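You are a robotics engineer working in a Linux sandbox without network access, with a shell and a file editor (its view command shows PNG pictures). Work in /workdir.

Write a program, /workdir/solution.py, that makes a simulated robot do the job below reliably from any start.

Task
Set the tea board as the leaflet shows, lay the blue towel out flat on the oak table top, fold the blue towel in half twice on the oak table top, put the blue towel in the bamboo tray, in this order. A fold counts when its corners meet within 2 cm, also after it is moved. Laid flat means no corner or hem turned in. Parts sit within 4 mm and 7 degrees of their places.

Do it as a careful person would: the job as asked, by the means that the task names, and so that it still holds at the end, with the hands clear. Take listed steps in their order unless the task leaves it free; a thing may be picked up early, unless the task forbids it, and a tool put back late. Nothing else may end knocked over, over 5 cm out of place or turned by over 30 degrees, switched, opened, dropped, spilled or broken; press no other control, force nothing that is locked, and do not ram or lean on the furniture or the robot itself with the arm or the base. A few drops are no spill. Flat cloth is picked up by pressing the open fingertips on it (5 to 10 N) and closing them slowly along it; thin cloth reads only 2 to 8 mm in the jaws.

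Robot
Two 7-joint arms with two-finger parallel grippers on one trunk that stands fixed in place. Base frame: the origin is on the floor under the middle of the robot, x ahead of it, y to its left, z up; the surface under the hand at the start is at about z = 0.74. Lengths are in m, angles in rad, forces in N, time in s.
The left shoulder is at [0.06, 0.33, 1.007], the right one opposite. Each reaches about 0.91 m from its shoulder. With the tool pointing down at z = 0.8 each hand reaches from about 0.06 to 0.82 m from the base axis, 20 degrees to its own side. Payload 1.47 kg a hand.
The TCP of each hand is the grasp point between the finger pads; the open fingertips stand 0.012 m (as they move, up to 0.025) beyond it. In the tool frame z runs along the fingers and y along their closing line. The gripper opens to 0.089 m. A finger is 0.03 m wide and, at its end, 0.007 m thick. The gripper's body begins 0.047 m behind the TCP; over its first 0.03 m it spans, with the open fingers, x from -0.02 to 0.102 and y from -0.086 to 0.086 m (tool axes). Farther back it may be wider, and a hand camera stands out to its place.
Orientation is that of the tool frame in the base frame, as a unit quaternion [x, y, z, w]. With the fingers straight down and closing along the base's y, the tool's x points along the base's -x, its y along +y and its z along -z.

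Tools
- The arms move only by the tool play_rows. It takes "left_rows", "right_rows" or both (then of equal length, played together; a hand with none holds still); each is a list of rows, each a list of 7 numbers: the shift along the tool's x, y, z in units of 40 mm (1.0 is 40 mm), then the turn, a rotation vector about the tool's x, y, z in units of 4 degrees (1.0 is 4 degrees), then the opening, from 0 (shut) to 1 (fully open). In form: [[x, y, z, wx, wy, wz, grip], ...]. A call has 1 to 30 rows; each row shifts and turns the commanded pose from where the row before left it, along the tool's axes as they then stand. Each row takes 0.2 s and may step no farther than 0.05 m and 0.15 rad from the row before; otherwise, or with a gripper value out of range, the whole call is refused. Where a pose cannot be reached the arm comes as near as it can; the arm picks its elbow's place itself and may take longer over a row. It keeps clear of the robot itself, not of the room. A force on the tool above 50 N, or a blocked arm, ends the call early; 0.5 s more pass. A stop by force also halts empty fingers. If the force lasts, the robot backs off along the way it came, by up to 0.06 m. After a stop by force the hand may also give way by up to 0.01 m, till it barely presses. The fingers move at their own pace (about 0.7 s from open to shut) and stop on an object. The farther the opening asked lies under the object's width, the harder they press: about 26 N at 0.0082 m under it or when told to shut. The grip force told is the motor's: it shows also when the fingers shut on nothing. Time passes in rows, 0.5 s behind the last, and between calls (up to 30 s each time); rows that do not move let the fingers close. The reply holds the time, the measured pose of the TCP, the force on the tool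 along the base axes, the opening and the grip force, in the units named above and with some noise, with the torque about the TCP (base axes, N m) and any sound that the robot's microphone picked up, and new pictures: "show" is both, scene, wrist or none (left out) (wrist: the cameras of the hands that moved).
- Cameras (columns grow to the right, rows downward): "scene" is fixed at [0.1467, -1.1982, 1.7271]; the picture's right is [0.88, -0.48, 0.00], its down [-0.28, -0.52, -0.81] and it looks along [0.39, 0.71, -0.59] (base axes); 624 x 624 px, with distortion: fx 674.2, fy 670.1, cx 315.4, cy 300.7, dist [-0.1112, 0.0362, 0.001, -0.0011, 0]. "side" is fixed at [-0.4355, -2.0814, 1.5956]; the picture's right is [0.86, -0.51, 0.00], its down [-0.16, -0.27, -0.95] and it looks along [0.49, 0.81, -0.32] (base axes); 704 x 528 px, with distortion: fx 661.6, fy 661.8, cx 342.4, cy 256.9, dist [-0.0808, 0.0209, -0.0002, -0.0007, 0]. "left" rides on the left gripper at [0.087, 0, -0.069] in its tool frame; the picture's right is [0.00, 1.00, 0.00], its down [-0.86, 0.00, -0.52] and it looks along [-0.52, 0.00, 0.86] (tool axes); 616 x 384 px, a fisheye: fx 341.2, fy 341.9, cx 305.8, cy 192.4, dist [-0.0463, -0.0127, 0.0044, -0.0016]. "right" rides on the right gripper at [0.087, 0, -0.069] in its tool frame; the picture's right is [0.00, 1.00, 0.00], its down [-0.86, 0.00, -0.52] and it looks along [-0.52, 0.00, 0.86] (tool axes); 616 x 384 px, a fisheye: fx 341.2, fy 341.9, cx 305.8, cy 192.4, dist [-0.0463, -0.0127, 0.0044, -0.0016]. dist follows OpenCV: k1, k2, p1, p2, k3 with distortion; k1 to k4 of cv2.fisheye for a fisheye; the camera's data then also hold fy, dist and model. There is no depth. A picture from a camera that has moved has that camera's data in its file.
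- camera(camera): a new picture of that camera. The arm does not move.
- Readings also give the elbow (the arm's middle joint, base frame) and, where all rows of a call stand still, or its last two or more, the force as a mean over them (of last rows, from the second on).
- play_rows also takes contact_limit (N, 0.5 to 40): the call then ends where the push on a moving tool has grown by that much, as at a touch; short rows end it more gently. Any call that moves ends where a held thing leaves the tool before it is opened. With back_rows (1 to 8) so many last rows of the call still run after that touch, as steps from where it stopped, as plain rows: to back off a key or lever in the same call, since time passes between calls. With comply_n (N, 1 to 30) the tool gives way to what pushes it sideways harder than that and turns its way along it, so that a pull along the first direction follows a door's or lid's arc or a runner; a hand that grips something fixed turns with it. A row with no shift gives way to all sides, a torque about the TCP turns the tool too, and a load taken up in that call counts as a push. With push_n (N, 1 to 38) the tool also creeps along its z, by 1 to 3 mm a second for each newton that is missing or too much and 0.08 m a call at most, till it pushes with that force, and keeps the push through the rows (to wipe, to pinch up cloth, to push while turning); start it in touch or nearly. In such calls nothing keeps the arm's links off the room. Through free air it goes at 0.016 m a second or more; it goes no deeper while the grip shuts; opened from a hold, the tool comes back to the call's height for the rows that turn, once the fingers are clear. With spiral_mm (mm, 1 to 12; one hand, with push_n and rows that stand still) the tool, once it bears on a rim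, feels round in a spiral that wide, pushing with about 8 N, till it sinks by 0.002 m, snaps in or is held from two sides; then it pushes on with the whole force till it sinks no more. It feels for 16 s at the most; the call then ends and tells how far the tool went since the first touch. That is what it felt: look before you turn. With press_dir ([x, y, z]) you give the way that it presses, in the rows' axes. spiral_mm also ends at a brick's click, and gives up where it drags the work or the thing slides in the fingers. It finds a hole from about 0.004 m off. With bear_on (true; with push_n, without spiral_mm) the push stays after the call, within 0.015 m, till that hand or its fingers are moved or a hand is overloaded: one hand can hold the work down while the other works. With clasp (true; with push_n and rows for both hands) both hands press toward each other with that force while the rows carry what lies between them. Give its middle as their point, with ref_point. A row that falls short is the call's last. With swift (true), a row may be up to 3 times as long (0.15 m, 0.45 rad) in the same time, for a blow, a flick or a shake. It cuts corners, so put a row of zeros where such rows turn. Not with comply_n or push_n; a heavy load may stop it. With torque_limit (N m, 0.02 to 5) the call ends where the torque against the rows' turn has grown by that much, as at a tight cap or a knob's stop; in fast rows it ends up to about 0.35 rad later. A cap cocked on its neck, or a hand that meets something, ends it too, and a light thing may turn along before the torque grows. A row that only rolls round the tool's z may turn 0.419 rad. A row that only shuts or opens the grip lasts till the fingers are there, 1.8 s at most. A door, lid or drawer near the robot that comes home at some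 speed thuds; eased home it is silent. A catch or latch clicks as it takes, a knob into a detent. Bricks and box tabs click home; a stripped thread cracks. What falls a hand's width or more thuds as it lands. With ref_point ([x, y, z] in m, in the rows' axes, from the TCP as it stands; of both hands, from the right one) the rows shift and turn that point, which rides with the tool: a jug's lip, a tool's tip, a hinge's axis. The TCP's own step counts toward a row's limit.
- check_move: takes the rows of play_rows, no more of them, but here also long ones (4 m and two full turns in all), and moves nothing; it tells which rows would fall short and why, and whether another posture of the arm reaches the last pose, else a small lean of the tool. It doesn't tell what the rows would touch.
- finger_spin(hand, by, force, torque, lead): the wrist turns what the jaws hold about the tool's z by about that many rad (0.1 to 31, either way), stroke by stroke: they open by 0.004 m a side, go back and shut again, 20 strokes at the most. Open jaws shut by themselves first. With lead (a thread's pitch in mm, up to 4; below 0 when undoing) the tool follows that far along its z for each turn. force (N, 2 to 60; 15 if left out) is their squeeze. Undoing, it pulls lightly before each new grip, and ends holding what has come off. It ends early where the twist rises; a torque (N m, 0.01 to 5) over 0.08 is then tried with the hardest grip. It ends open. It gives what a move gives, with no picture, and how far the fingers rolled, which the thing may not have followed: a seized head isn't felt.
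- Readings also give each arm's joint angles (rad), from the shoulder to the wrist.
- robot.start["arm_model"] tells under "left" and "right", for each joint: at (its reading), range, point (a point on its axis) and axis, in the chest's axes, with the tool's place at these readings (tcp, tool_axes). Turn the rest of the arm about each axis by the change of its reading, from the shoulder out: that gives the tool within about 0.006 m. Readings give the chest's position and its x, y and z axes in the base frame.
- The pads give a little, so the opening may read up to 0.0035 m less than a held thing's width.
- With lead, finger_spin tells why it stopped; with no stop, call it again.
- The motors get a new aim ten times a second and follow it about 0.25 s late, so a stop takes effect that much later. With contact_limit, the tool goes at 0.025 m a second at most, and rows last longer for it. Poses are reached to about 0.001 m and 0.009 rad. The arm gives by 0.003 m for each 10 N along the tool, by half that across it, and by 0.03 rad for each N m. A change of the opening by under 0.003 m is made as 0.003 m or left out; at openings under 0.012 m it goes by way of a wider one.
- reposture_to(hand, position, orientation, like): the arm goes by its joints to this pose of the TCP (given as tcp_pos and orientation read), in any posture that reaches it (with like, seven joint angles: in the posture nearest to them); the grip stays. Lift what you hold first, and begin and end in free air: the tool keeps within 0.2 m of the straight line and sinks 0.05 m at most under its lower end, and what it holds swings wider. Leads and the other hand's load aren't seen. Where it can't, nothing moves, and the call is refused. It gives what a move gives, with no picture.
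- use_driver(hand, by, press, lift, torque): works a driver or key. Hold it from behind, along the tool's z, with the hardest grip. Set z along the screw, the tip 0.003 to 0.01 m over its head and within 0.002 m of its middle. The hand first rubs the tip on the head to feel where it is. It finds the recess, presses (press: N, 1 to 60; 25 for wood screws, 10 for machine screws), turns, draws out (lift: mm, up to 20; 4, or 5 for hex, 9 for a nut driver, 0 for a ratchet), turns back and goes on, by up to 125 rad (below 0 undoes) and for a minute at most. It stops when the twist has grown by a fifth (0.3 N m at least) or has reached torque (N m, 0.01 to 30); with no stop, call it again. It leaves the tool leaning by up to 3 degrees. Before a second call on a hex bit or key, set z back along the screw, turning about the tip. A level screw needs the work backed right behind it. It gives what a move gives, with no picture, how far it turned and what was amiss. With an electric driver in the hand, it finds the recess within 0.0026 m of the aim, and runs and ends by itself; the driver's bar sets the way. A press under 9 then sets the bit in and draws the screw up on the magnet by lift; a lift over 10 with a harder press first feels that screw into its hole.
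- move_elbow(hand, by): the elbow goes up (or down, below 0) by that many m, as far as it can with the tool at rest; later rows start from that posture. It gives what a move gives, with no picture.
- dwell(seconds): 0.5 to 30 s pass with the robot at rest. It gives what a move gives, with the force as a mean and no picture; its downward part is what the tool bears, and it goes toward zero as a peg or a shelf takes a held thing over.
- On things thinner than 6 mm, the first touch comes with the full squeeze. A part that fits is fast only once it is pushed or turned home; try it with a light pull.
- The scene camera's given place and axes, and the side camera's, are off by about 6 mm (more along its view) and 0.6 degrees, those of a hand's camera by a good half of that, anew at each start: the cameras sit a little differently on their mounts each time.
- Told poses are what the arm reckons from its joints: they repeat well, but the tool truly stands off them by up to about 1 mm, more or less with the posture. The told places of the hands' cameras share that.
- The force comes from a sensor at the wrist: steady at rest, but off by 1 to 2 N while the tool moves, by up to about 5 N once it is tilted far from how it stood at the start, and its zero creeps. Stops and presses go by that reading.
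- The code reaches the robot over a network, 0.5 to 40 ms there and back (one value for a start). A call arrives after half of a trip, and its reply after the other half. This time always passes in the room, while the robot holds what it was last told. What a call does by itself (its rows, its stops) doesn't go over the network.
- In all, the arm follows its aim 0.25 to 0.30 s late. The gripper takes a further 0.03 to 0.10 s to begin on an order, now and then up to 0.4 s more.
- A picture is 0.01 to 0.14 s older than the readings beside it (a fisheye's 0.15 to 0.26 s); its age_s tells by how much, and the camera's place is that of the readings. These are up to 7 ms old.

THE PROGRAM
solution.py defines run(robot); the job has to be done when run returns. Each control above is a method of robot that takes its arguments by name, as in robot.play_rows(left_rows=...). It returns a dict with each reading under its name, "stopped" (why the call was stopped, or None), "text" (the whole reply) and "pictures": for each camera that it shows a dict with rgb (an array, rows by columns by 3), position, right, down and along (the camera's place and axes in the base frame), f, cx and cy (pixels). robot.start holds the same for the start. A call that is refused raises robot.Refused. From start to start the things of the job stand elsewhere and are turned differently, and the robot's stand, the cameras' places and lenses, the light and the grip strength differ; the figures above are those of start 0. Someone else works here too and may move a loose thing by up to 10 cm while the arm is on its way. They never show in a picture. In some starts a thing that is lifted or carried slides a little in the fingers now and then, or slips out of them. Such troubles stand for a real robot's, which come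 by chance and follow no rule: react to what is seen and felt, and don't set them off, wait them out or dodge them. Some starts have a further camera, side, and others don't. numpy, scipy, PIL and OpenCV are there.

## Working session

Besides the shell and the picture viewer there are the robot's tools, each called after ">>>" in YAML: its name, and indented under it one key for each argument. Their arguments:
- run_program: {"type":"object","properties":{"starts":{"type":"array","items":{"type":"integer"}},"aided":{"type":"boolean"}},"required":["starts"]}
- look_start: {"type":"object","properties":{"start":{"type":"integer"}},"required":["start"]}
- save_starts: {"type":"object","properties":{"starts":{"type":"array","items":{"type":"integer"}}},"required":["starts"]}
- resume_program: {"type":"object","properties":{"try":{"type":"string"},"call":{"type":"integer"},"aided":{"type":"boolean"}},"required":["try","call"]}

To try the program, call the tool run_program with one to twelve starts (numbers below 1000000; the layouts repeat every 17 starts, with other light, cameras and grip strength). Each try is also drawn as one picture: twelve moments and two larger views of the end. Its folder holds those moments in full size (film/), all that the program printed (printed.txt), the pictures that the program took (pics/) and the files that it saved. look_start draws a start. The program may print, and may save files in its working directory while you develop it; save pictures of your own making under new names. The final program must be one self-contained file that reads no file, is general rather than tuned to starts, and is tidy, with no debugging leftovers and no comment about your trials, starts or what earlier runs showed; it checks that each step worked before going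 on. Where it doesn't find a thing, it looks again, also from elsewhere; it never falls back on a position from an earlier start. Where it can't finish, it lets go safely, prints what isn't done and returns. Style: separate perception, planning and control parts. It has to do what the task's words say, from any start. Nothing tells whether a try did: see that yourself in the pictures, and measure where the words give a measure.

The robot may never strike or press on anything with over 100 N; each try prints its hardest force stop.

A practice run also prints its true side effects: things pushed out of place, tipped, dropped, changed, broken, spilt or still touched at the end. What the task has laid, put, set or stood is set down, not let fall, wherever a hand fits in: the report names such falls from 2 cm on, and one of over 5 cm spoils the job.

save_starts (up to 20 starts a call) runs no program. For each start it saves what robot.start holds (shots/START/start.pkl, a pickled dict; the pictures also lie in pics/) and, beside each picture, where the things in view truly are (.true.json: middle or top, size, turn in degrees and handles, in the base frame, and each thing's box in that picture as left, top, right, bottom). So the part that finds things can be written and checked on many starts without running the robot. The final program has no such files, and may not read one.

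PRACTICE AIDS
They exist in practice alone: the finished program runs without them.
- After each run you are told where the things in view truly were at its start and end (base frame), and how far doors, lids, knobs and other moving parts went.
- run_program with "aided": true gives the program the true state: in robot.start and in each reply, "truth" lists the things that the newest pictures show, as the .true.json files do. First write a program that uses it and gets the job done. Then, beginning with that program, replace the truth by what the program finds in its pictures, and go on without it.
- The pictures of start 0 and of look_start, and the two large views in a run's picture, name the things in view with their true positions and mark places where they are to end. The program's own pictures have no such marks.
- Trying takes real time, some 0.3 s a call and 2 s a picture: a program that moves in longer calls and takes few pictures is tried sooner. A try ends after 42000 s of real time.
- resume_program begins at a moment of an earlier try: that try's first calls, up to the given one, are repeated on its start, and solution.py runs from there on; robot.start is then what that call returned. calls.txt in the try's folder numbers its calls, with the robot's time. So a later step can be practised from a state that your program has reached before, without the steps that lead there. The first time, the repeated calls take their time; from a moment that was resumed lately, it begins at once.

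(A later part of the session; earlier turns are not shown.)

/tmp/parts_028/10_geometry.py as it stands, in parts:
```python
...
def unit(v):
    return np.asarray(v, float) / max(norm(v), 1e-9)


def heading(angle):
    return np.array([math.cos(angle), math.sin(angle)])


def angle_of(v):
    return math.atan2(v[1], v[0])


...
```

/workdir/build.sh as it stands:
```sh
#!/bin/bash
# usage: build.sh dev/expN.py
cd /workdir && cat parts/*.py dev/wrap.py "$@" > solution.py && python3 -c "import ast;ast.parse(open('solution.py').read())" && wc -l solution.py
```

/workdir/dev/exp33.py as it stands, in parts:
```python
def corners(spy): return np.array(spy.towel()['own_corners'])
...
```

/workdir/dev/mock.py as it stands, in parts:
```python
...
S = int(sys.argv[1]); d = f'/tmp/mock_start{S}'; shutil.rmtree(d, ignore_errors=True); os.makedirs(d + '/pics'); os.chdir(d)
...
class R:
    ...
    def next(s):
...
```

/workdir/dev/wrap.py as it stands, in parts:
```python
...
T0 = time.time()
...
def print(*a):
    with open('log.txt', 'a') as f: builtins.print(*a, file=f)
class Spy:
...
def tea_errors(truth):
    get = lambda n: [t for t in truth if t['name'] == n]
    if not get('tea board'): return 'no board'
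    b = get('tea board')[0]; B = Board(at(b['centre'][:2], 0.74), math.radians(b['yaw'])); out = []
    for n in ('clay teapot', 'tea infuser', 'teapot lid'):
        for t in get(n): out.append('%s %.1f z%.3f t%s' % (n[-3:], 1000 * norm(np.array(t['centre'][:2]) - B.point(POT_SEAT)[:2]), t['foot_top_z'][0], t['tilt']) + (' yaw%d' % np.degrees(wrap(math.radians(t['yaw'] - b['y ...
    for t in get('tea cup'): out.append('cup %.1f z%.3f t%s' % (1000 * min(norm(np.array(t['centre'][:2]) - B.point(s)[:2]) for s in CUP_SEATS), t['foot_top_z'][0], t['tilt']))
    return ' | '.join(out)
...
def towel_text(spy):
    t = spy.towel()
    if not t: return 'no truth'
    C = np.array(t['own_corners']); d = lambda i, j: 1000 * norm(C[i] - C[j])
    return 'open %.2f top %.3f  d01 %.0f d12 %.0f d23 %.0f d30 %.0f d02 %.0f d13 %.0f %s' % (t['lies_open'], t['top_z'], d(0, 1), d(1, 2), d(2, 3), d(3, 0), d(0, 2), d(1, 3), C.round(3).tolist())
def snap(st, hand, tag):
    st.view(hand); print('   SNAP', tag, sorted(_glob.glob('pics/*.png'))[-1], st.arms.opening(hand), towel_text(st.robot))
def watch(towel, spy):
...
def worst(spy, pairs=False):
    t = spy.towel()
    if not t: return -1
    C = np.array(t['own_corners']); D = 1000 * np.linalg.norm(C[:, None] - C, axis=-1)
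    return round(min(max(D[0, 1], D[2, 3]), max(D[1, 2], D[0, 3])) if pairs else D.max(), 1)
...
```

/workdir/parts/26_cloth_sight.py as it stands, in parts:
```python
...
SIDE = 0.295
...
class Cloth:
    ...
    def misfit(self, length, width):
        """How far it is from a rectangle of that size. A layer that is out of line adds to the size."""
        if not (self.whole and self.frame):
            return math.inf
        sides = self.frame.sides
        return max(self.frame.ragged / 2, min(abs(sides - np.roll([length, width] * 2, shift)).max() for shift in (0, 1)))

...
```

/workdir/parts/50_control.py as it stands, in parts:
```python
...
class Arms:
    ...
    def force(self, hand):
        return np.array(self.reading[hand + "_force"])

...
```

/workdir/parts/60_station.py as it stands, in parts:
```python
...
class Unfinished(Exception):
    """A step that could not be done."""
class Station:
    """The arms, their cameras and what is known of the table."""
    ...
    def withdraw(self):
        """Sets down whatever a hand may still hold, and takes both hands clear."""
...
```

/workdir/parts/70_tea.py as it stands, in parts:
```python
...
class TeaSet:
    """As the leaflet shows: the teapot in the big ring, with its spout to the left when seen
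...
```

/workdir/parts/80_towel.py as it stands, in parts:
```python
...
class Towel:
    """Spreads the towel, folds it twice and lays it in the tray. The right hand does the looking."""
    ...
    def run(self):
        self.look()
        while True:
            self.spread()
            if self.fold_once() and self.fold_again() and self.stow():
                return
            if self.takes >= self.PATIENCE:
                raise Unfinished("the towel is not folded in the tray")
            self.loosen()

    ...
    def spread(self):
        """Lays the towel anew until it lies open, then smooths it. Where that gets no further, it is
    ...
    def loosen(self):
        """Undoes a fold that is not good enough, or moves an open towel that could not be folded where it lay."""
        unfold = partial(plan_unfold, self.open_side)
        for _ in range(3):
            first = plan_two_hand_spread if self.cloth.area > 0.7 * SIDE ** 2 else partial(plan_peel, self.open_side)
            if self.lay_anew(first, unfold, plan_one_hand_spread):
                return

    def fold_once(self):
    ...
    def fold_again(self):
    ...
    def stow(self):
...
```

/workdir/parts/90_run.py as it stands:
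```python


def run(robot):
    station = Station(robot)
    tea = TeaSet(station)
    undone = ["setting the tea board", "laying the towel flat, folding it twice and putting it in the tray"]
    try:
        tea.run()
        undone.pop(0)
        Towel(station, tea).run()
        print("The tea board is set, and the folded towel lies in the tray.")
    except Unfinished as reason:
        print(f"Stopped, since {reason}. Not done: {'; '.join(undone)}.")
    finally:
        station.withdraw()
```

```bash
cd /workdir; python3 - <<'E'
def sub(path, a, b):
    s = open(path).read(); assert s.count(a) == 1, (path, a, s.count(a)); open(path, 'w').write(s.replace(a, b))
P = 'parts/'
sub(P+'80_towel.py', '''        self.look()
        while True:
            self.spread()
            if self.fold_once() and self.fold_again() and self.stow():
                return
            if self.takes >= self.PATIENCE:
''', '''        steps = {"The first fold": self.fold_once, "The second fold": self.fold_again, "Putting it in the tray": self.stow}
        self.look()
        while True:
            self.spread()
            print("The towel lies flat.")
            failed = next((name for name, step in steps.items() if not step()), None)
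            if failed is None:
                return
            print(f"{failed} did not come out right.")
            if self.takes >= self.PATIENCE:
''')
sub(P+'90_run.py', '''        undone.pop(0)
''', '''        undone.pop(0)
        print("The tea board is set.")
''')
sub(P+'90_run.py', '''        print("The tea board is set, and the folded towel lies in the tray.")''', '''        print("The towel lies folded in the tray.")''')
E
cat > dev/exp38.py <<'E'
BUDGET = 5600
def run(robot):
    spy = Spy(robot); st = Station(spy); spy.station = st
    tea = TeaSet(st); mock = 'mock' in os.getcwd()
    try:
        if mock: MOCK_TEA(tea)
        else: tea.run()
        print('RESULT', tea_errors(spy.truth), 'real', time.time() - T0)
        spy.cloth = True
        towel = Towel(st, tea); H = towel.hands; S = {'n': 0}
        watch(towel, spy)
        look, lay_anew = towel.look, towel.lay_anew
        def limited(*a):
            if time.time() - T0 > BUDGET + 700 * (towel.stage in ('1', '2', '3')): raise Unfinished('time')
            return look(*a)
        towel.look = limited
        def anew(*planners):
            S['n'] += 1
            def named(p):
                def g(*a):
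                    r = p(*a)
                    if r: print('LAY', S['n'], getattr(p, 'func', p).__name__, 'OVER' if getattr(p, 'keywords', {}).get('turn_over') else '')
                    elif p is plan_combing: print('  no comb')
                    return r
                return g
            return lay_anew(*map(named, planners))
        towel.lay_anew = anew
        def after(name, tag):
            f = getattr(H, name)
            def g(*a, **kw):
                r = f(*a, **kw)
                if towel.stage in ('1', '2', '3'): [snap(st, h, towel.stage + tag) for h in H.hands]
                return r
            setattr(H, name, g)
        towel.stage = ''
        for name in ('pinch', 'hang', 'scoop', 'turn_over', 'nip'): after(name, name)
        pat, meet = H.pat, towel.corners_meet
        def patted(hand, pose):
            h = pat(hand, pose); S['pats'].append('%.2f/%.1f' % (1000 * (h - st.z), st.arms.force(hand)[2])); return h
        H.pat = patted
        def corners_meet():
            cloth = towel.cloth; S['pats'] = []
            c = max(cloth.frame.corners, key=lambda c: c @ heading(towel.open_side)); d = unit(cloth.frame.corners.mean(0) - c)
            print('CORNER', towel.stage, c.round(4).tolist(), round(angle_of(d), 3), 'D', worst(spy), cloth.frame.corners.round(4).tolist(), towel_text(spy))
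            ok = meet()
            print('PROBE', towel.stage, c.round(4).tolist(), round(angle_of(d), 3), ' '.join(S['pats']), ok, 'D', worst(spy), towel_text(spy))
            return ok or 0 < worst(spy) < 20
        towel.corners_meet = corners_meet
        def step(name, stage, tag, size):
            f = getattr(towel, name)
            def g():
                if stage == '1':
                    print('SPREAD call', spy.n, towel_text(spy))
                towel.stage = stage; ok = f()
                towel.stage = ''
                print(tag, ok, worst(spy, stage == '1'), 'call', spy.n, 'misfit %.1f' % (1000 * towel.cloth.misfit(size, SIDE / 2)), towel_text(spy))
                return ok
            setattr(towel, name, g)
        step('fold_once', '1', 'FOLD1', SIDE); step('fold_again', '2', 'FOLD2', SIDE / 2); step('stow', '3', 'STOWED', SIDE / 2)
        while True:
            towel.run(); print('DONE real', time.time() - T0)
            if mock or time.time() - T0 > BUDGET - 900: break
            towel.look(0.01); towel.loosen()
    except Exception as e:
        print(traceback.format_exc() if not isinstance(e, Unfinished) else ''); print('FAILED', repr(e))
    st.withdraw()
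    print('real', time.time() - T0)
E
./build.sh dev/exp38.py; ls shots | head -30 | tr '\n' ' '; time python3 dev/mock.py 3 | tail -60
```

```text
2775 solution.py
0 1 10 11 12 13 14 15 16 2 3 4 5 6 7 8 9 RESULT pot 360.6 z0.740 t0 yaw-98 | ser 277.5 z0.740 t0 | lid 214.5 z0.740 t0 | cup 306.8 z0.740 t0 | cup 213.0 z0.740 t0 | cup 140.1 z0.740 t0 | cup 140.4 z0.740 t0 real
LOOK call 2 t 5 real 0 area 0.23 whole 1 open 0 flat 0 sides [155 154 133 134] gaps [17 17 16  2] rag 14 |
LAY 1 plan_one_hand_spread
    still_there True
    pinch True {'left': 0.0035} call 10
  TAKE True turn 2.26 merit 0.030 {'left': ([0.357, 0.297], -46, 0.76)}
    hang True lay [0.4  0.18] way 225 merit -0.018 lean 0.00
    lay_down True
LOOK call 20 t 38 real 4 area 0.42 whole 1 open 0 flat 0  |
LAY 2 plan_two_hand_spread
    still_there True
    pinch True {'right': 0.0035, 'left': 0.0035} call 29
  TAKE True turn 1.01 merit 0.018 {'right': ([0.262, 0.199], -58, -2.58), 'left': ([0.461, 0.324], -56, 3.74)}
    hang True lay [0.41 0.2 ] way 180 merit -0.132 lean 0.00
    lay_down True
LOOK call 40 t 71 real 7 area 0.70 whole 1 open 0 flat 0 sides [293 203 294 206] gaps [1 1 2 2] rag 2 |
LAY 3 plan_two_hand_spread
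    still_there True
    pinch True {'right': 0.0035, 'left': 0.0035} call 49
  TAKE True turn -0.00 merit 0.015 {'right': ([0.275, 0.079], 1, -1.56), 'left': ([0.275, 0.322], -2, 4.68)}
    hang True lay [0.41 0.2 ] way 180 merit -0.132 lean 0.00
    lay_down True
LOOK call 60 t 102 real 8 area 1.00 whole 1 open 1 flat 1 sides [294 291 293 295] gaps [2 2 1 3] rag 2 |
The towel lies flat.
SPREAD call 60
    still_there True
    pinch True {'right': 0.0035, 'left': 0.0035} call 69
   SNAP 1pinch pics/009_right.png 0.0035
   SNAP 1pinch pics/010_left.png 0.0035
  TAKE True turn 0.00 merit 0.013 {'right': ([0.39, 0.078], 0, -1.57), 'left': ([0.39, 0.322], 0, 4.71)}
    hang True lay [0.375 0.237] way 0 merit 0.010 lean 0.29
   SNAP 1hang pics/011_right.png 0.0035
   SNAP 1hang pics/012_left.png 0.0035
    lay_down True
LOOK call 80 t 130 real 9 area 0.50 whole 1 open 0 flat 0 sides [291 146 291 146] gaps [1 1 1 1] rag 2 |
FOLD1 True 0.0 call 80 misfit 4.0
    come_to_scoop True Flip(foot=array([0.3721, 0.3575]), way=1.5794679365006081, far=0.26618476085514764, over=np.float64(0.013167156997967593), yaw=np.float64(3.1502642
    scoop True {'left': 0.0035} call 86
   SNAP 2scoop pics/015_left.png 0.0035
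    turn_over True
   SNAP 2turn_over pics/016_left.png 0.0035
LOOK call 93 t 156 real 10 area 0.25 whole 1 open 0 flat 0 sides [146 145 144 146] gaps [1 1 2 2] rag 2 |
CORNER 2 [0.3018, 0.0895] 0.785 D 0.0 [[0.3018, 0.2352], [0.3018, 0.0895], [0.4464, 0.0895], [0.4475, 0.2338]]
PROBE 2 [0.3018, 0.0895] 0.785 11.00/0.0 11.00/0.0 11.00/0.0 True D 0.0
FOLD2 True 0.0 call 101 misfit 3.2
    still_there True
    nip True {'left': 0.0035} call 106
   SNAP 3nip pics/019_left.png 0.0035
    draw True
LOOK call 112 t 194 real 11 area 0.24 whole 1 open 0 flat 0 sides [142 144 143 144] gaps [2 2 2 3] rag 2 |
CORNER 3 [0.2568, 0.385] 0.781 D 0.0 [[0.2568, 0.5275], [0.2568, 0.385], [0.4005, 0.385], [0.4005, 0.5275]]
PROBE 3 [0.2568, 0.385] 0.781 16.00/0.0 16.00/0.0 16.00/0.0 True D 0.0
STOWED True 0.0 call 120 misfit 5.0
DONE real 10.718186140060425
real 10.724936962127686

real	0m11.573s
user	0m11.142s
sys	0m0.489s
```

>>> run_program:
  starts: [2486,2505,2524,2543,2561,2580,2586,2602,2627,2649,2652,2685]
  aided: true

```text
start 2486: the program ran to its end; ended at 764 s after 391 calls; force stops 0; side effects: none; picture: runs/050_start2486/film.png
truly, at the start (base frame, m): tea board middle [0.55, -0.218, 0.748], turned -85.0 degrees; clay teapot middle [0.38, -0.404, 0.772], turned -16.0 degrees; tea infuser middle [0.306, -0.269, 0.759], turned -91.0 degrees; teapot lid middle [0.391, -0.273, 0.756], turned -101.0 degrees; tea cup middle [0.283, -0.054, 0.76], turned -82.0 degrees; tea cup middle [0.386, -0.04, 0.76], turned 117.0 degrees; tea cup middle [0.307, -0.181, 0.76], turned -143.0 degrees; tea cup middle [0.391, -0.184, 0.76], turned -125.0 degrees; blue towel middle [0.441, 0.11, 0.759], its own corners [[0.48, 0.161, 0.741], [0.463, 0.041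, 0.741], [0.437, 0.128, 0.787], [0.421, 0.226, 0.741]], 26% lying open; oak table top top [0.565, 0.01, 0.74], turned -90.0 degrees; cloth tray top [0.38, 0.36, 0.745], turned -90.0 degrees; bamboo tray middle [0.38, 0.36, 0.751], turned -90.0 degrees
truly, at the end (base frame, m): tea board middle [0.55, -0.218, 0.748], turned -85.0 degrees; clay teapot middle [0.544, -0.151, 0.784], turned -83.0 degrees; tea infuser middle [0.545, -0.151, 0.799], turned -94.0 degrees; teapot lid middle [0.545, -0.151, 0.827], turned -96.0 degrees; tea cup middle [0.516, -0.244, 0.772], turned -92.0 degrees; tea cup middle [0.588, -0.236, 0.772], turned 116.0 degrees; tea cup middle [0.522, -0.309, 0.772], turned -145.0 degrees; tea cup middle [0.595, -0.303, 0.772], turned -125.0 degrees; blue towel middle [0.456, 0.067, 0.742], its own corners [[0.591, -0.076, 0.741], [0.315, -0.074, 0.741], [0.313, 0.216, 0.745], [0.595, 0.203, 0.741]], 90% lying open; oak table top top [0.565, 0.01, 0.74], turned -90.0 degrees; cloth tray top [0.38, 0.36, 0.745], turned -90.0 degrees; bamboo tray middle [0.38, 0.36, 0.751], turned -90.0 degrees

start 2505: the program ran to its end; ended at 842 s after 421 calls; force stops 0; side effects: none; picture: runs/050_start2505/film.png
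truly, at the start (base frame, m): tea board middle [0.535, -0.269, 0.748], turned 91.0 degrees; clay teapot middle [0.315, -0.418, 0.772], turned -168.0 degrees; tea infuser middle [0.376, -0.283, 0.759], turned 47.0 degrees; teapot lid middle [0.391, -0.182, 0.756], turned -98.0 degrees; tea cup middle [0.277, -0.049, 0.76], turned -72.0 degrees; tea cup middle [0.38, -0.037, 0.76], turned -3.0 degrees; tea cup middle [0.302, -0.176, 0.76], turned 57.0 degrees; tea cup middle [0.517, -0.053, 0.76], turned 80.0 degrees; blue towel middle [0.374, 0.089, 0.758], its own corners [[0.405, 0.137, 0.741], [0.406, 0.011, 0.741], [0.419, 0.077, 0.781], [0.359, 0.21, 0.741]], 24% lying open; oak table top top [0.565, 0.01, 0.74], turned -90.0 degrees; cloth tray top [0.38, 0.36, 0.745], turned -90.0 degrees; bamboo tray middle [0.38, 0.36, 0.751], turned -90.0 degrees; tea set leaflet middle [0.766, -0.218, 0.873], turned -88.0 degrees
truly, at the end (base frame, m): tea board middle [0.535, -0.269, 0.748], turned 91.0 degrees; clay teapot middle [0.537, -0.337, 0.784], turned 92.0 degrees; tea infuser middle [0.537, -0.337, 0.799], turned 49.0 degrees; teapot lid middle [0.537, -0.337, 0.827], turned -99.0 degrees; tea cup middle [0.497, -0.182, 0.772], turned -72.0 degrees; tea cup middle [0.569, -0.18, 0.772], turned -4.0 degrees; tea cup middle [0.499, -0.247, 0.772], turned 57.0 degrees; tea cup middle [0.57, -0.246, 0.772], turned 80.0 degrees; blue towel middle [0.344, -0.052, 0.75], its own corners [[0.41, -0.002, 0.742], [0.309, -0.184, 0.742], [0.317, -0.207, 0.741], [0.386, -0.015, 0.742]], 33% lying open; oak table top top [0.565, 0.01, 0.74], turned -90.0 degrees; cloth tray top [0.38, 0.36, 0.745], turned -90.0 degrees; bamboo tray middle [0.38, 0.36, 0.751],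 turned -90.0 degrees

start 2524: the program ran to its end; ended at 766 s after 384 calls; force stops 0; side effects: none; picture: runs/050_start2524/film.png
truly, at the start (base frame, m): tea board middle [0.548, -0.4, 0.748], turned 90.0 degrees; clay teapot middle [0.337, -0.476, 0.772], turned -87.0 degrees; tea infuser middle [0.294, -0.276, 0.759], turned -92.0 degrees; teapot lid middle [0.437, -0.595, 0.756], turned 72.0 degrees; tea cup middle [0.452, -0.138, 0.76], turned -83.0 degrees; tea cup middle [0.377, -0.126, 0.76], turned -66.0 degrees; tea cup middle [0.299, -0.184, 0.76], turned 99.0 degrees; tea cup middle [0.402, -0.312, 0.76], turned 42.0 degrees; blue towel middle [0.433, 0.002, 0.76], its own corners [[0.466, 0.054, 0.746], [0.467, -0.063, 0.741], [0.454, -0.002, 0.799], [0.426, 0.123, 0.742]], 24% lying open; oak table top top [0.565, -0.09, 0.74], turned -90.0 degrees; cloth tray top [0.38, 0.26, 0.745], turned -90.0 degrees; bamboo tray middle [0.38, 0.26, 0.751], turned -90.0 degrees; tea set leaflet middle [0.748, -0.289, 0.873], turned -91.0 degrees
truly, at the end (base frame, m): tea board middle [0.548, -0.4, 0.748], turned 90.0 degrees; clay teapot middle [0.549, -0.468, 0.784], turned 89.0 degrees; tea infuser middle [0.55, -0.468, 0.799], turned -98.0 degrees; teapot lid middle [0.549, -0.468, 0.827], turned 73.0 degrees; tea cup middle [0.583, -0.311, 0.772], turned -72.0 degrees; tea cup middle [0.513, -0.378, 0.772], turned -65.0 degrees; tea cup middle [0.512, -0.312, 0.772], turned 98.0 degrees; tea cup middle [0.583, -0.378, 0.772], turned 42.0 degrees; blue towel middle [0.452, -0.04, 0.743], its own corners [[0.305, -0.181, 0.751], [0.321, 0.115, 0.741], [0.591, 0.097, 0.746], [0.591, -0.176, 0.752]], 93% lying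 open; oak table top top [0.565, -0.09, 0.74], turned -90.0 degrees; cloth tray top [0.38, 0.26, 0.745], turned -90.0 degrees; bamboo tray middle [0.38, 0.26, 0.751], turned -90.0 degrees; tea set leaflet middle [0.748, -0.289, 0.873], turned -91.0 degrees

start 2543: the program ran to its end; ended at 811 s after 431 calls; force stops 0; side effects: none; picture: runs/050_start2543/film.png
truly, at the start (base frame, m): tea board middle [0.555, -0.304, 0.748], turned -86.0 degrees; clay teapot middle [0.37, -0.434, 0.772], turned 88.0 degrees; tea infuser middle [0.328, -0.306, 0.759], turned -113.0 degrees; teapot lid middle [0.319, 0.04, 0.756], turned 77.0 degrees; tea cup middle [0.302, -0.123, 0.76], turned -64.0 degrees; tea cup middle [0.528, -0.071, 0.76], turned 135.0 degrees; tea cup middle [0.282, -0.202, 0.76], turned -83.0 degrees; tea cup middle [0.388, -0.216, 0.76], turned -105.0 degrees; blue towel middle [0.456, 0.087, 0.758], its own corners [[0.495, 0.136, 0.748], [0.493, 0.02, 0.741], [0.335, 0.015, 0.751], [0.443, 0.21, 0.741]], 34% lying open; oak table top top [0.565, 0.01, 0.74], turned -90.0 degrees; cloth tray top [0.38, 0.36, 0.745], turned -90.0 degrees; bamboo tray middle [0.38, 0.36, 0.751], turned -90.0 degrees; tea set leaflet middle [0.765, -0.234, 0.873], turned -92.0 degrees
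truly, at the end (base frame, m): tea board middle [0.555, -0.304, 0.748], turned -86.0 degrees; clay teapot middle [0.551, -0.237, 0.784], turned -87.0 degrees; tea infuser middle [0.551, -0.238, 0.799], turned -115.0 degrees; teapot lid middle [0.551, -0.238, 0.827], turned 76.0 degrees; tea cup middle [0.52, -0.328, 0.772], turned -65.0 degrees; tea cup middle [0.593, -0.325, 0.772], turned 155.0 degrees; tea cup middle [0.525, -0.394, 0.772], turned -83.0 degrees; tea cup middle [0.597, -0.39, 0.772], turned -105.0 degrees; blue towel middle [0.39, 0.134, 0.746], its own corners [[0.332, -0.016, 0.744], [0.342, 0.005, 0.745], [0.324, 0.259, 0.781], [0.3, 0.247, 0.761]], 46% lying open; oak table top top [0.565, 0.01, 0.74], turned -90.0 degrees; cloth tray top [0.38, 0.36, 0.745], turned -90.0 degrees; bamboo tray middle [0.38, 0.36, 0.751], turned -90.0 degrees

start 2561: the program ran to its end; ended at 791 s after 400 calls; force stops 0; side effects: none; picture: runs/050_start2561/film.png
truly, at the start (base frame, m): tea board middle [0.5, -0.287, 0.748], turned 97.0 degrees; clay teapot middle [0.281, -0.516, 0.772], turned 70.0 degrees; tea infuser middle [0.239, -0.334, 0.759], turned 85.0 degrees; teapot lid middle [0.354, -0.351, 0.756], turned -90.0 degrees; tea cup middle [0.261, -0.15, 0.76], turned 12.0 degrees; tea cup middle [0.337, -0.133, 0.76], turned -168.0 degrees; tea cup middle [0.262, -0.248, 0.76], turned -119.0 degrees; tea cup middle [0.34, -0.213, 0.76], turned -102.0 degrees; blue towel middle [0.436, 0.038, 0.759], its own corners [[0.464, 0.083, 0.744], [0.454, -0.038, 0.741], [0.412, 0.01, 0.745], [0.437, 0.153, 0.741]], 26% lying open; oak table top top [0.515, -0.04, 0.74], turned -90.0 degrees; cloth tray top [0.33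, 0.31, 0.745], turned -90.0 degrees; tea set leaflet middle [0.715, -0.278, 0.873], turned -90.0 degrees; bamboo tray middle [0.33, 0.31, 0.751], turned -90.0 degrees
truly, at the end (base frame, m): tea board middle [0.5, -0.287, 0.748], turned 97.0 degrees; clay teapot middle [0.508, -0.355, 0.784], turned 96.0 degrees; tea infuser middle [0.508, -0.355, 0.799], turned 86.0 degrees; teapot lid middle [0.509, -0.355, 0.827], turned -91.0 degrees; tea cup middle [0.453, -0.204, 0.772], turned 13.0 degrees; tea cup middle [0.524, -0.194, 0.772], turned -167.0 degrees; tea cup middle [0.46, -0.269, 0.772], turned -118.0 degrees; tea cup middle [0.532, -0.26, 0.772], turned -103.0 degrees; blue towel middle [0.419, 0.002, 0.742], its own corners [[0.265, 0.141, 0.742], [0.553, 0.145, 0.755], [0.544, -0.136, 0.741], [0.288, -0.148, 0.741]], 95% lying open; oak table top top [0.515, -0.04, 0.74], turned -90.0 degrees; cloth tray top [0.33, 0.31, 0.745], turned -90.0 degrees; bamboo tray middle [0.33, 0.31, 0.751], turned -90.0 degrees; tea set leaflet middle [0.727, -0.279, 0.873], turned -92.0 degrees

start 2580: the program ran to its end; ended at 888 s after 431 calls; force stops 0; side effects: none; picture: runs/050_start2580/film.png
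truly, at the start (base frame, m): tea board middle [0.636, -0.327, 0.748], turned -90.0 degrees; clay teapot middle [0.44, -0.492, 0.772], turned 136.0 degrees; tea infuser middle [0.401, -0.34, 0.759], turned -84.0 degrees; teapot lid middle [0.501, -0.28, 0.756], turned -84.0 degrees; tea cup middle [0.411, -0.169, 0.76], turned 63.0 degrees; tea cup middle [0.561, -0.086, 0.76], turned 121.0 degrees; tea cup middle [0.364, -0.246, 0.76], turned -100.0 degrees; tea cup middle [0.489, -0.197, 0.76], turned -83.0 degrees; blue towel middle [0.542, 0.053, 0.757], its own corners [[0.578, 0.115, 0.745], [0.584, -0.014, 0.741], [0.414, -0.001, 0.741], [0.52, 0.179, 0.741]], 31% lying open; oak table top top [0.665, -0.04, 0.74], turned -90.0 degrees; cloth tray top [0.48, 0.31, 0.745], turned -90.0 degrees; bamboo tray middle [0.48, 0.31, 0.751], turned -90.0 degrees; tea set leaflet middle [0.833, -0.277, 0.873], turned -92.0 degrees
truly, at the end (base frame, m): tea board middle [0.636, -0.327, 0.748], turned -90.0 degrees; clay teapot middle [0.637, -0.26, 0.784], turned -91.0 degrees; tea infuser middle [0.638, -0.26, 0.799], turned -87.0 degrees; teapot lid middle [0.638, -0.261, 0.827], turned -85.0 degrees; tea cup middle [0.6, -0.414, 0.772], turned 63.0 degrees; tea cup middle [0.671, -0.415, 0.772], turned 121.0 degrees; tea cup middle [0.6, -0.349, 0.772], turned -100.0 degrees; tea cup middle [0.671, -0.35, 0.772], turned -83.0 degrees; blue towel middle [0.457, -0.106, 0.746], its own corners [[0.387, -0.189, 0.741], [0.409, -0.174, 0.744], [0.41, -0.173, 0.746], [0.443, -0.183, 0.741]], 27% lying open; oak table top top [0.665, -0.04, 0.74], turned -90.0 degrees; cloth tray top [0.48, 0.31, 0.745], turned -90.0 degrees; bamboo tray middle [0.48, 0.31,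 0.751], turned -90.0 degrees

start 2586: the program ran to its end; ended at 802 s after 413 calls; force stops 0; side effects: none; picture: runs/050_start2586/film.png
truly, at the start (base frame, m): tea board middle [0.482, -0.299, 0.748], turned -89.0 degrees; clay teapot middle [0.297, -0.469, 0.772], turned -54.0 degrees; tea infuser middle [0.273, -0.253, 0.759], turned -122.0 degrees; teapot lid middle [0.305, -0.344, 0.756], turned -88.0 degrees; tea cup middle [0.198, -0.107, 0.76], turned -62.0 degrees; tea cup middle [0.443, -0.119, 0.76], turned 63.0 degrees; tea cup middle [0.278, -0.062, 0.76], turned 103.0 degrees; tea cup middle [0.342, -0.154, 0.76], turned -90.0 degrees; blue towel middle [0.38, 0.051, 0.759], its own corners [[0.415, 0.106, 0.749], [0.419, -0.016, 0.741], [0.364, -0.002, 0.757], [0.368, 0.187, 0.741]], 29% lying open; oak table top top [0.515, -0.04, 0.74], turned -90.0 degrees; cloth tray top [0.33, 0.31, 0.745], turned -90.0 degrees; bamboo tray middle [0.33, 0.31, 0.751], turned -90.0 degrees; tea set leaflet middle [0.707, -0.315, 0.873], turned -94.0 degrees
truly, at the end (base frame, m): tea board middle [0.482, -0.299, 0.748], turned -89.0 degrees; clay teapot middle [0.479, -0.231, 0.784], turned -89.0 degrees; tea infuser middle [0.479, -0.231, 0.799], turned -120.0 degrees; teapot lid middle [0.479, -0.231, 0.827], turned -88.0 degrees; tea cup middle [0.446, -0.321, 0.772], turned -92.0 degrees; tea cup middle [0.52, -0.386, 0.772], turned 62.0 degrees; tea cup middle [0.447, -0.388, 0.772], turned 103.0 degrees; tea cup middle [0.519, -0.32, 0.772], turned -90.0 degrees; blue towel middle [0.404, 0.012, 0.742], its own corners [[0.257, -0.132, 0.741], [0.261, 0.158, 0.741], [0.546, 0.162, 0.741], [0.547, -0.13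, 0.741]], 100% lying open; oak table top top [0.515, -0.04, 0.74], turned -90.0 degrees; cloth tray top [0.33, 0.31, 0.745], turned -90.0 degrees; bamboo tray middle [0.33, 0.31, 0.751], turned -90.0 degrees; tea set leaflet middle [0.707, -0.315, 0.873], turned -94.0 degrees

start 2602: the program ran to its end; ended at 749 s after 370 calls; force stops 0; side effects: none; picture: runs/050_start2602/film.png
truly, at the start (base frame, m): tea board middle [0.586, -0.259, 0.748], turned -88.0 degrees; clay teapot middle [0.46, -0.466, 0.772], turned 97.0 degrees; tea infuser middle [0.346, -0.331, 0.759], turned -95.0 degrees; teapot lid middle [0.444, -0.339, 0.756], turned -156.0 degrees; tea cup middle [0.362, -0.011, 0.76], turned 138.0 degrees; tea cup middle [0.393, -0.112, 0.76], turned -116.0 degrees; tea cup middle [0.362, -0.211, 0.76], turned 48.0 degrees; tea cup middle [0.447, -0.191, 0.76], turned -73.0 degrees; blue towel middle [0.537, 0.049, 0.759], its own corners [[0.562, 0.103, 0.744], [0.569, -0.014, 0.741], [0.537, 0.038, 0.794], [0.508, 0.179, 0.741]], 26% lying open; oak table top top [0.615, -0.04, 0.74], turned -90.0 degrees; cloth tray top [0.43, 0.31, 0.745], turned -90.0 degrees; bamboo tray middle [0.43, 0.31, 0.751], turned -90.0 degrees
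truly, at the end (base frame, m): tea board middle [0.586, -0.259, 0.748], turned -88.0 degrees; clay teapot middle [0.584, -0.191, 0.784], turned -87.0 degrees; tea infuser middle [0.584, -0.191, 0.799], turned -87.0 degrees; teapot lid middle [0.585, -0.19, 0.827], turned -156.0 degrees; tea cup middle [0.55, -0.283, 0.772], turned 118.0 degrees; tea cup middle [0.551, -0.348, 0.772], turned -115.0 degrees; tea cup middle [0.622, -0.281, 0.772], turned 48.0 degrees; tea cup middle [0.625, -0.346, 0.772], turned -73.0 degrees; blue towel middle [0.387, 0.029, 0.744], its own corners [[0.429, 0.175, 0.746], [0.422, -0.119, 0.743], [0.484, -0.107, 0.746], [0.459, 0.175, 0.746]], 52% lying open; oak table top top [0.615, -0.04, 0.74], turned -90.0 degrees; cloth tray top [0.43, 0.31, 0.745], turned -90.0 degrees; bamboo tray middle [0.43, 0.31, 0.751], turned -90.0 degrees

start 2627: the program ran to its end; ended at 747 s after 382 calls; force stops 0; side effects: none; picture: runs/050_start2627/film.png
truly, at the start (base frame, m): tea board middle [0.527, -0.21, 0.748], turned 91.0 degrees; clay teapot middle [0.302, -0.382, 0.772], turned -122.0 degrees; tea infuser middle [0.276, -0.227, 0.759], turned -69.0 degrees; teapot lid middle [0.371, -0.246, 0.756], turned 93.0 degrees; tea cup middle [0.48, 0.006, 0.76], turned 49.0 degrees; tea cup middle [0.397, -0.083, 0.76], turned -171.0 degrees; tea cup middle [0.316, 0.069, 0.76], turned -101.0 degrees; tea cup middle [0.318, -0.096, 0.76], turned 136.0 degrees; blue towel middle [0.421, 0.157, 0.758], its own corners [[0.467, 0.205, 0.741], [0.452, 0.084, 0.741], [0.404, 0.15, 0.781], [0.41, 0.29, 0.741]], 28% lying open; oak table top top [0.565, 0.06, 0.74], turned -90.0 degrees; cloth tray top [0.38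, 0.41, 0.745], turned -90.0 degrees; tea set leaflet middle [0.743, -0.18, 0.873], turned -93.0 degrees; bamboo tray middle [0.38, 0.41, 0.751], turned -90.0 degrees
truly, at the end (base frame, m): tea board middle [0.527, -0.21, 0.748], turned 91.0 degrees; clay teapot middle [0.528, -0.278, 0.784], turned 91.0 degrees; tea infuser middle [0.529, -0.277, 0.799], turned -68.0 degrees; teapot lid middle [0.529, -0.277, 0.827], turned 92.0 degrees; tea cup middle [0.561, -0.121, 0.772], turned 47.0 degrees; tea cup middle [0.562, -0.187, 0.772], turned -173.0 degrees; tea cup middle [0.491, -0.123, 0.772], turned -101.0 degrees; tea cup middle [0.492, -0.188, 0.772], turned 136.0 degrees; blue towel middle [0.459, 0.083, 0.742], its own corners [[0.322, 0.24, 0.741], [0.612, 0.208, 0.754], [0.597, -0.063, 0.741], [0.308, -0.058, 0.741]], 96% lying open; oak table top top [0.565, 0.06, 0.74], turned -90.0 degrees; cloth tray top [0.38, 0.41, 0.745], turned -90.0 degrees; bamboo tray middle [0.38, 0.41, 0.751], turned -90.0 degrees

start 2649: the program ran to its end; ended at 777 s after 397 calls; force stops 0; side effects: none; picture: runs/050_start2649/film.png
truly, at the start (base frame, m): tea board middle [0.543, -0.286, 0.748], turned -97.0 degrees; clay teapot middle [0.347, -0.382, 0.772], turned -90.0 degrees; tea infuser middle [0.476, -0.091, 0.759], turned 125.0 degrees; teapot lid middle [0.388, -0.274, 0.756], turned -62.0 degrees; tea cup middle [0.343, -0.135, 0.76], turned 107.0 degrees; tea cup middle [0.357, -0.026, 0.76], turned 153.0 degrees; tea cup middle [0.3, -0.286, 0.76], turned -10.0 degrees; tea cup middle [0.381, -0.467, 0.76], turned 6.0 degrees; blue towel middle [0.49, 0.079, 0.757], its own corners [[0.514, 0.137, 0.749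], [0.532, 0.014, 0.741], [0.373, 0.009, 0.741], [0.468, 0.205, 0.741]], 31% lying open; oak table top top [0.565, 0.01, 0.74], turned -90.0 degrees; cloth tray top [0.38, 0.36, 0.745], turned -90.0 degrees; tea set leaflet middle [0.762, -0.204, 0.873], turned -88.0 degrees; bamboo tray middle [0.38, 0.36, 0.751], turned -90.0 degrees
truly, at the end (base frame, m): tea board middle [0.543, -0.286, 0.748], turned -97.0 degrees; clay teapot middle [0.551, -0.219, 0.784], turned -96.0 degrees; tea infuser middle [0.55, -0.219, 0.799], turned 125.0 degrees; teapot lid middle [0.55, -0.219, 0.827], turned -62.0 degrees; tea cup middle [0.505, -0.304, 0.772], turned 107.0 degrees; tea cup middle [0.497, -0.37, 0.772], turned 153.0 degrees; tea cup middle [0.569, -0.378, 0.772], turned -11.0 degrees; tea cup middle [0.575, -0.312, 0.772], turned 6.0 degrees; blue towel middle [0.531, 0.062, 0.742], its own corners [[0.669, -0.09, 0.749], [0.374, -0.077, 0.741], [0.399, 0.217, 0.741], [0.687, 0.2, 0.741]], 99% lying open; oak table top top [0.565, 0.01, 0.74], turned -90.0 degrees; cloth tray top [0.38, 0.357, 0.745], turned -90.0 degrees; bamboo tray middle [0.38, 0.357, 0.751], turned -90.0 degrees

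start 2652: the program ran to its end; ended at 881 s after 427 calls; force stops 0; side effects: none; picture: runs/050_start2652/film.png
truly, at the start (base frame, m): tea board middle [0.66, -0.408, 0.748], turned -89.0 degrees; clay teapot middle [0.502, -0.495, 0.772], turned 179.0 degrees; tea infuser middle [0.402, -0.421, 0.759], turned -100.0 degrees; teapot lid middle [0.495, -0.362, 0.756], turned -91.0 degrees; tea cup middle [0.496, -0.182, 0.76], turned 107.0 degrees; tea cup middle [0.407, -0.296, 0.76], turned 3.0 degrees; tea cup middle [0.609, -0.19, 0.76], turned 135.0 degrees; tea cup middle [0.499, -0.281, 0.76], turned -60.0 degrees; blue towel middle [0.584, -0.027, 0.759], its own corners [[0.627, 0.016, 0.748], [0.609, -0.097, 0.741], [0.575, -0.032, 0.787], [0.605, 0.104, 0.741]], 29% lying open; oak table top top [0.665, -0.09, 0.74], turned -90.0 degrees; cloth tray top [0.48, 0.26, 0.745], turned -90.0 degrees; bamboo tray middle [0.48, 0.26, 0.751], turned -90.0 degrees; tea set leaflet middle [0.87, -0.343, 0.873], turned -87.0 degrees
truly, at the end (base frame, m): tea board middle [0.66, -0.408, 0.748], turned -89.0 degrees; clay teapot middle [0.659, -0.34, 0.784], turned -90.0 degrees; tea infuser middle [0.66, -0.34, 0.799], turned -97.0 degrees; teapot lid middle [0.66, -0.339, 0.827], turned -92.0 degrees; tea cup middle [0.624, -0.431, 0.772], turned 107.0 degrees; tea cup middle [0.625, -0.496, 0.772], turned 3.0 degrees; tea cup middle [0.697, -0.429, 0.772], turned 135.0 degrees; tea cup middle [0.697, -0.496, 0.772], turned -56.0 degrees; blue towel middle [0.486, -0.123, 0.751], its own corners [[0.439, -0.25, 0.741], [0.417, -0.181, 0.742], [0.423, -0.095, 0.741], [0.457, -0.076, 0.741]], 36% lying open; oak table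 top top [0.665, -0.09, 0.74], turned -90.0 degrees; cloth tray top [0.48, 0.264, 0.745], turned -90.0 degrees; bamboo tray middle [0.48, 0.264, 0.751], turned -90.0 degrees

start 2685: the program ran to its end; ended at 801 s after 405 calls; force stops 0; side effects: none; picture: runs/050_start2685/film.png
truly, at the start (base frame, m): tea board middle [0.601, -0.299, 0.748], turned -91.0 degrees; clay teapot middle [0.429, -0.442, 0.772], turned -179.0 degrees; tea infuser middle [0.359, -0.297, 0.759], turned -109.0 degrees; teapot lid middle [0.455, -0.211, 0.756], turned 17.0 degrees; tea cup middle [0.366, -0.148, 0.76], turned -59.0 degrees; tea cup middle [0.488, -0.098, 0.76], turned -105.0 degrees; tea cup middle [0.454, -0.314, 0.76], turned -105.0 degrees; tea cup middle [0.351, 0.048, 0.76], turned -32.0 degrees; blue towel middle [0.533, 0.026, 0.759], its own corners [[0.552, 0.078, 0.741], [0.563, -0.041, 0.741], [0.552, -0.003, 0.798], [0.514, 0.154, 0.741]], 24% lying open; oak table top top [0.615, -0.04, 0.74], turned -90.0 degrees; cloth tray top [0.43, 0.31, 0.745], turned -90.0 degrees; bamboo tray middle [0.43, 0.31, 0.751], turned -90.0 degrees
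truly, at the end (base frame, m): tea board middle [0.601, -0.299, 0.748], turned -91.0 degrees; clay teapot middle [0.602, -0.23, 0.784], turned -92.0 degrees; tea infuser middle [0.602, -0.23, 0.799], turned -112.0 degrees; teapot lid middle [0.602, -0.23, 0.827], turned 17.0 degrees; tea cup middle [0.565, -0.321, 0.772], turned -53.0 degrees; tea cup middle [0.637, -0.388, 0.772], turned -105.0 degrees; tea cup middle [0.637, -0.322, 0.772], turned -104.0 degrees; tea cup middle [0.564, -0.386, 0.772], turned -32.0 degrees; blue towel middle [0.415, -0.081, 0.748], its own corners [[0.48, 0.105, 0.742], [0.405, -0.109, 0.743], [0.353, -0.276, 0.741], [0.453, -0.056, 0.742]], 51% lying open; oak table top top [0.615, -0.04, 0.74], turned -90.0 degrees; cloth tray top [0.43, 0.31, 0.745], turned -90.0 degrees; bamboo tray middle [0.43, 0.31, 0.751], turned -90.0 degrees
```

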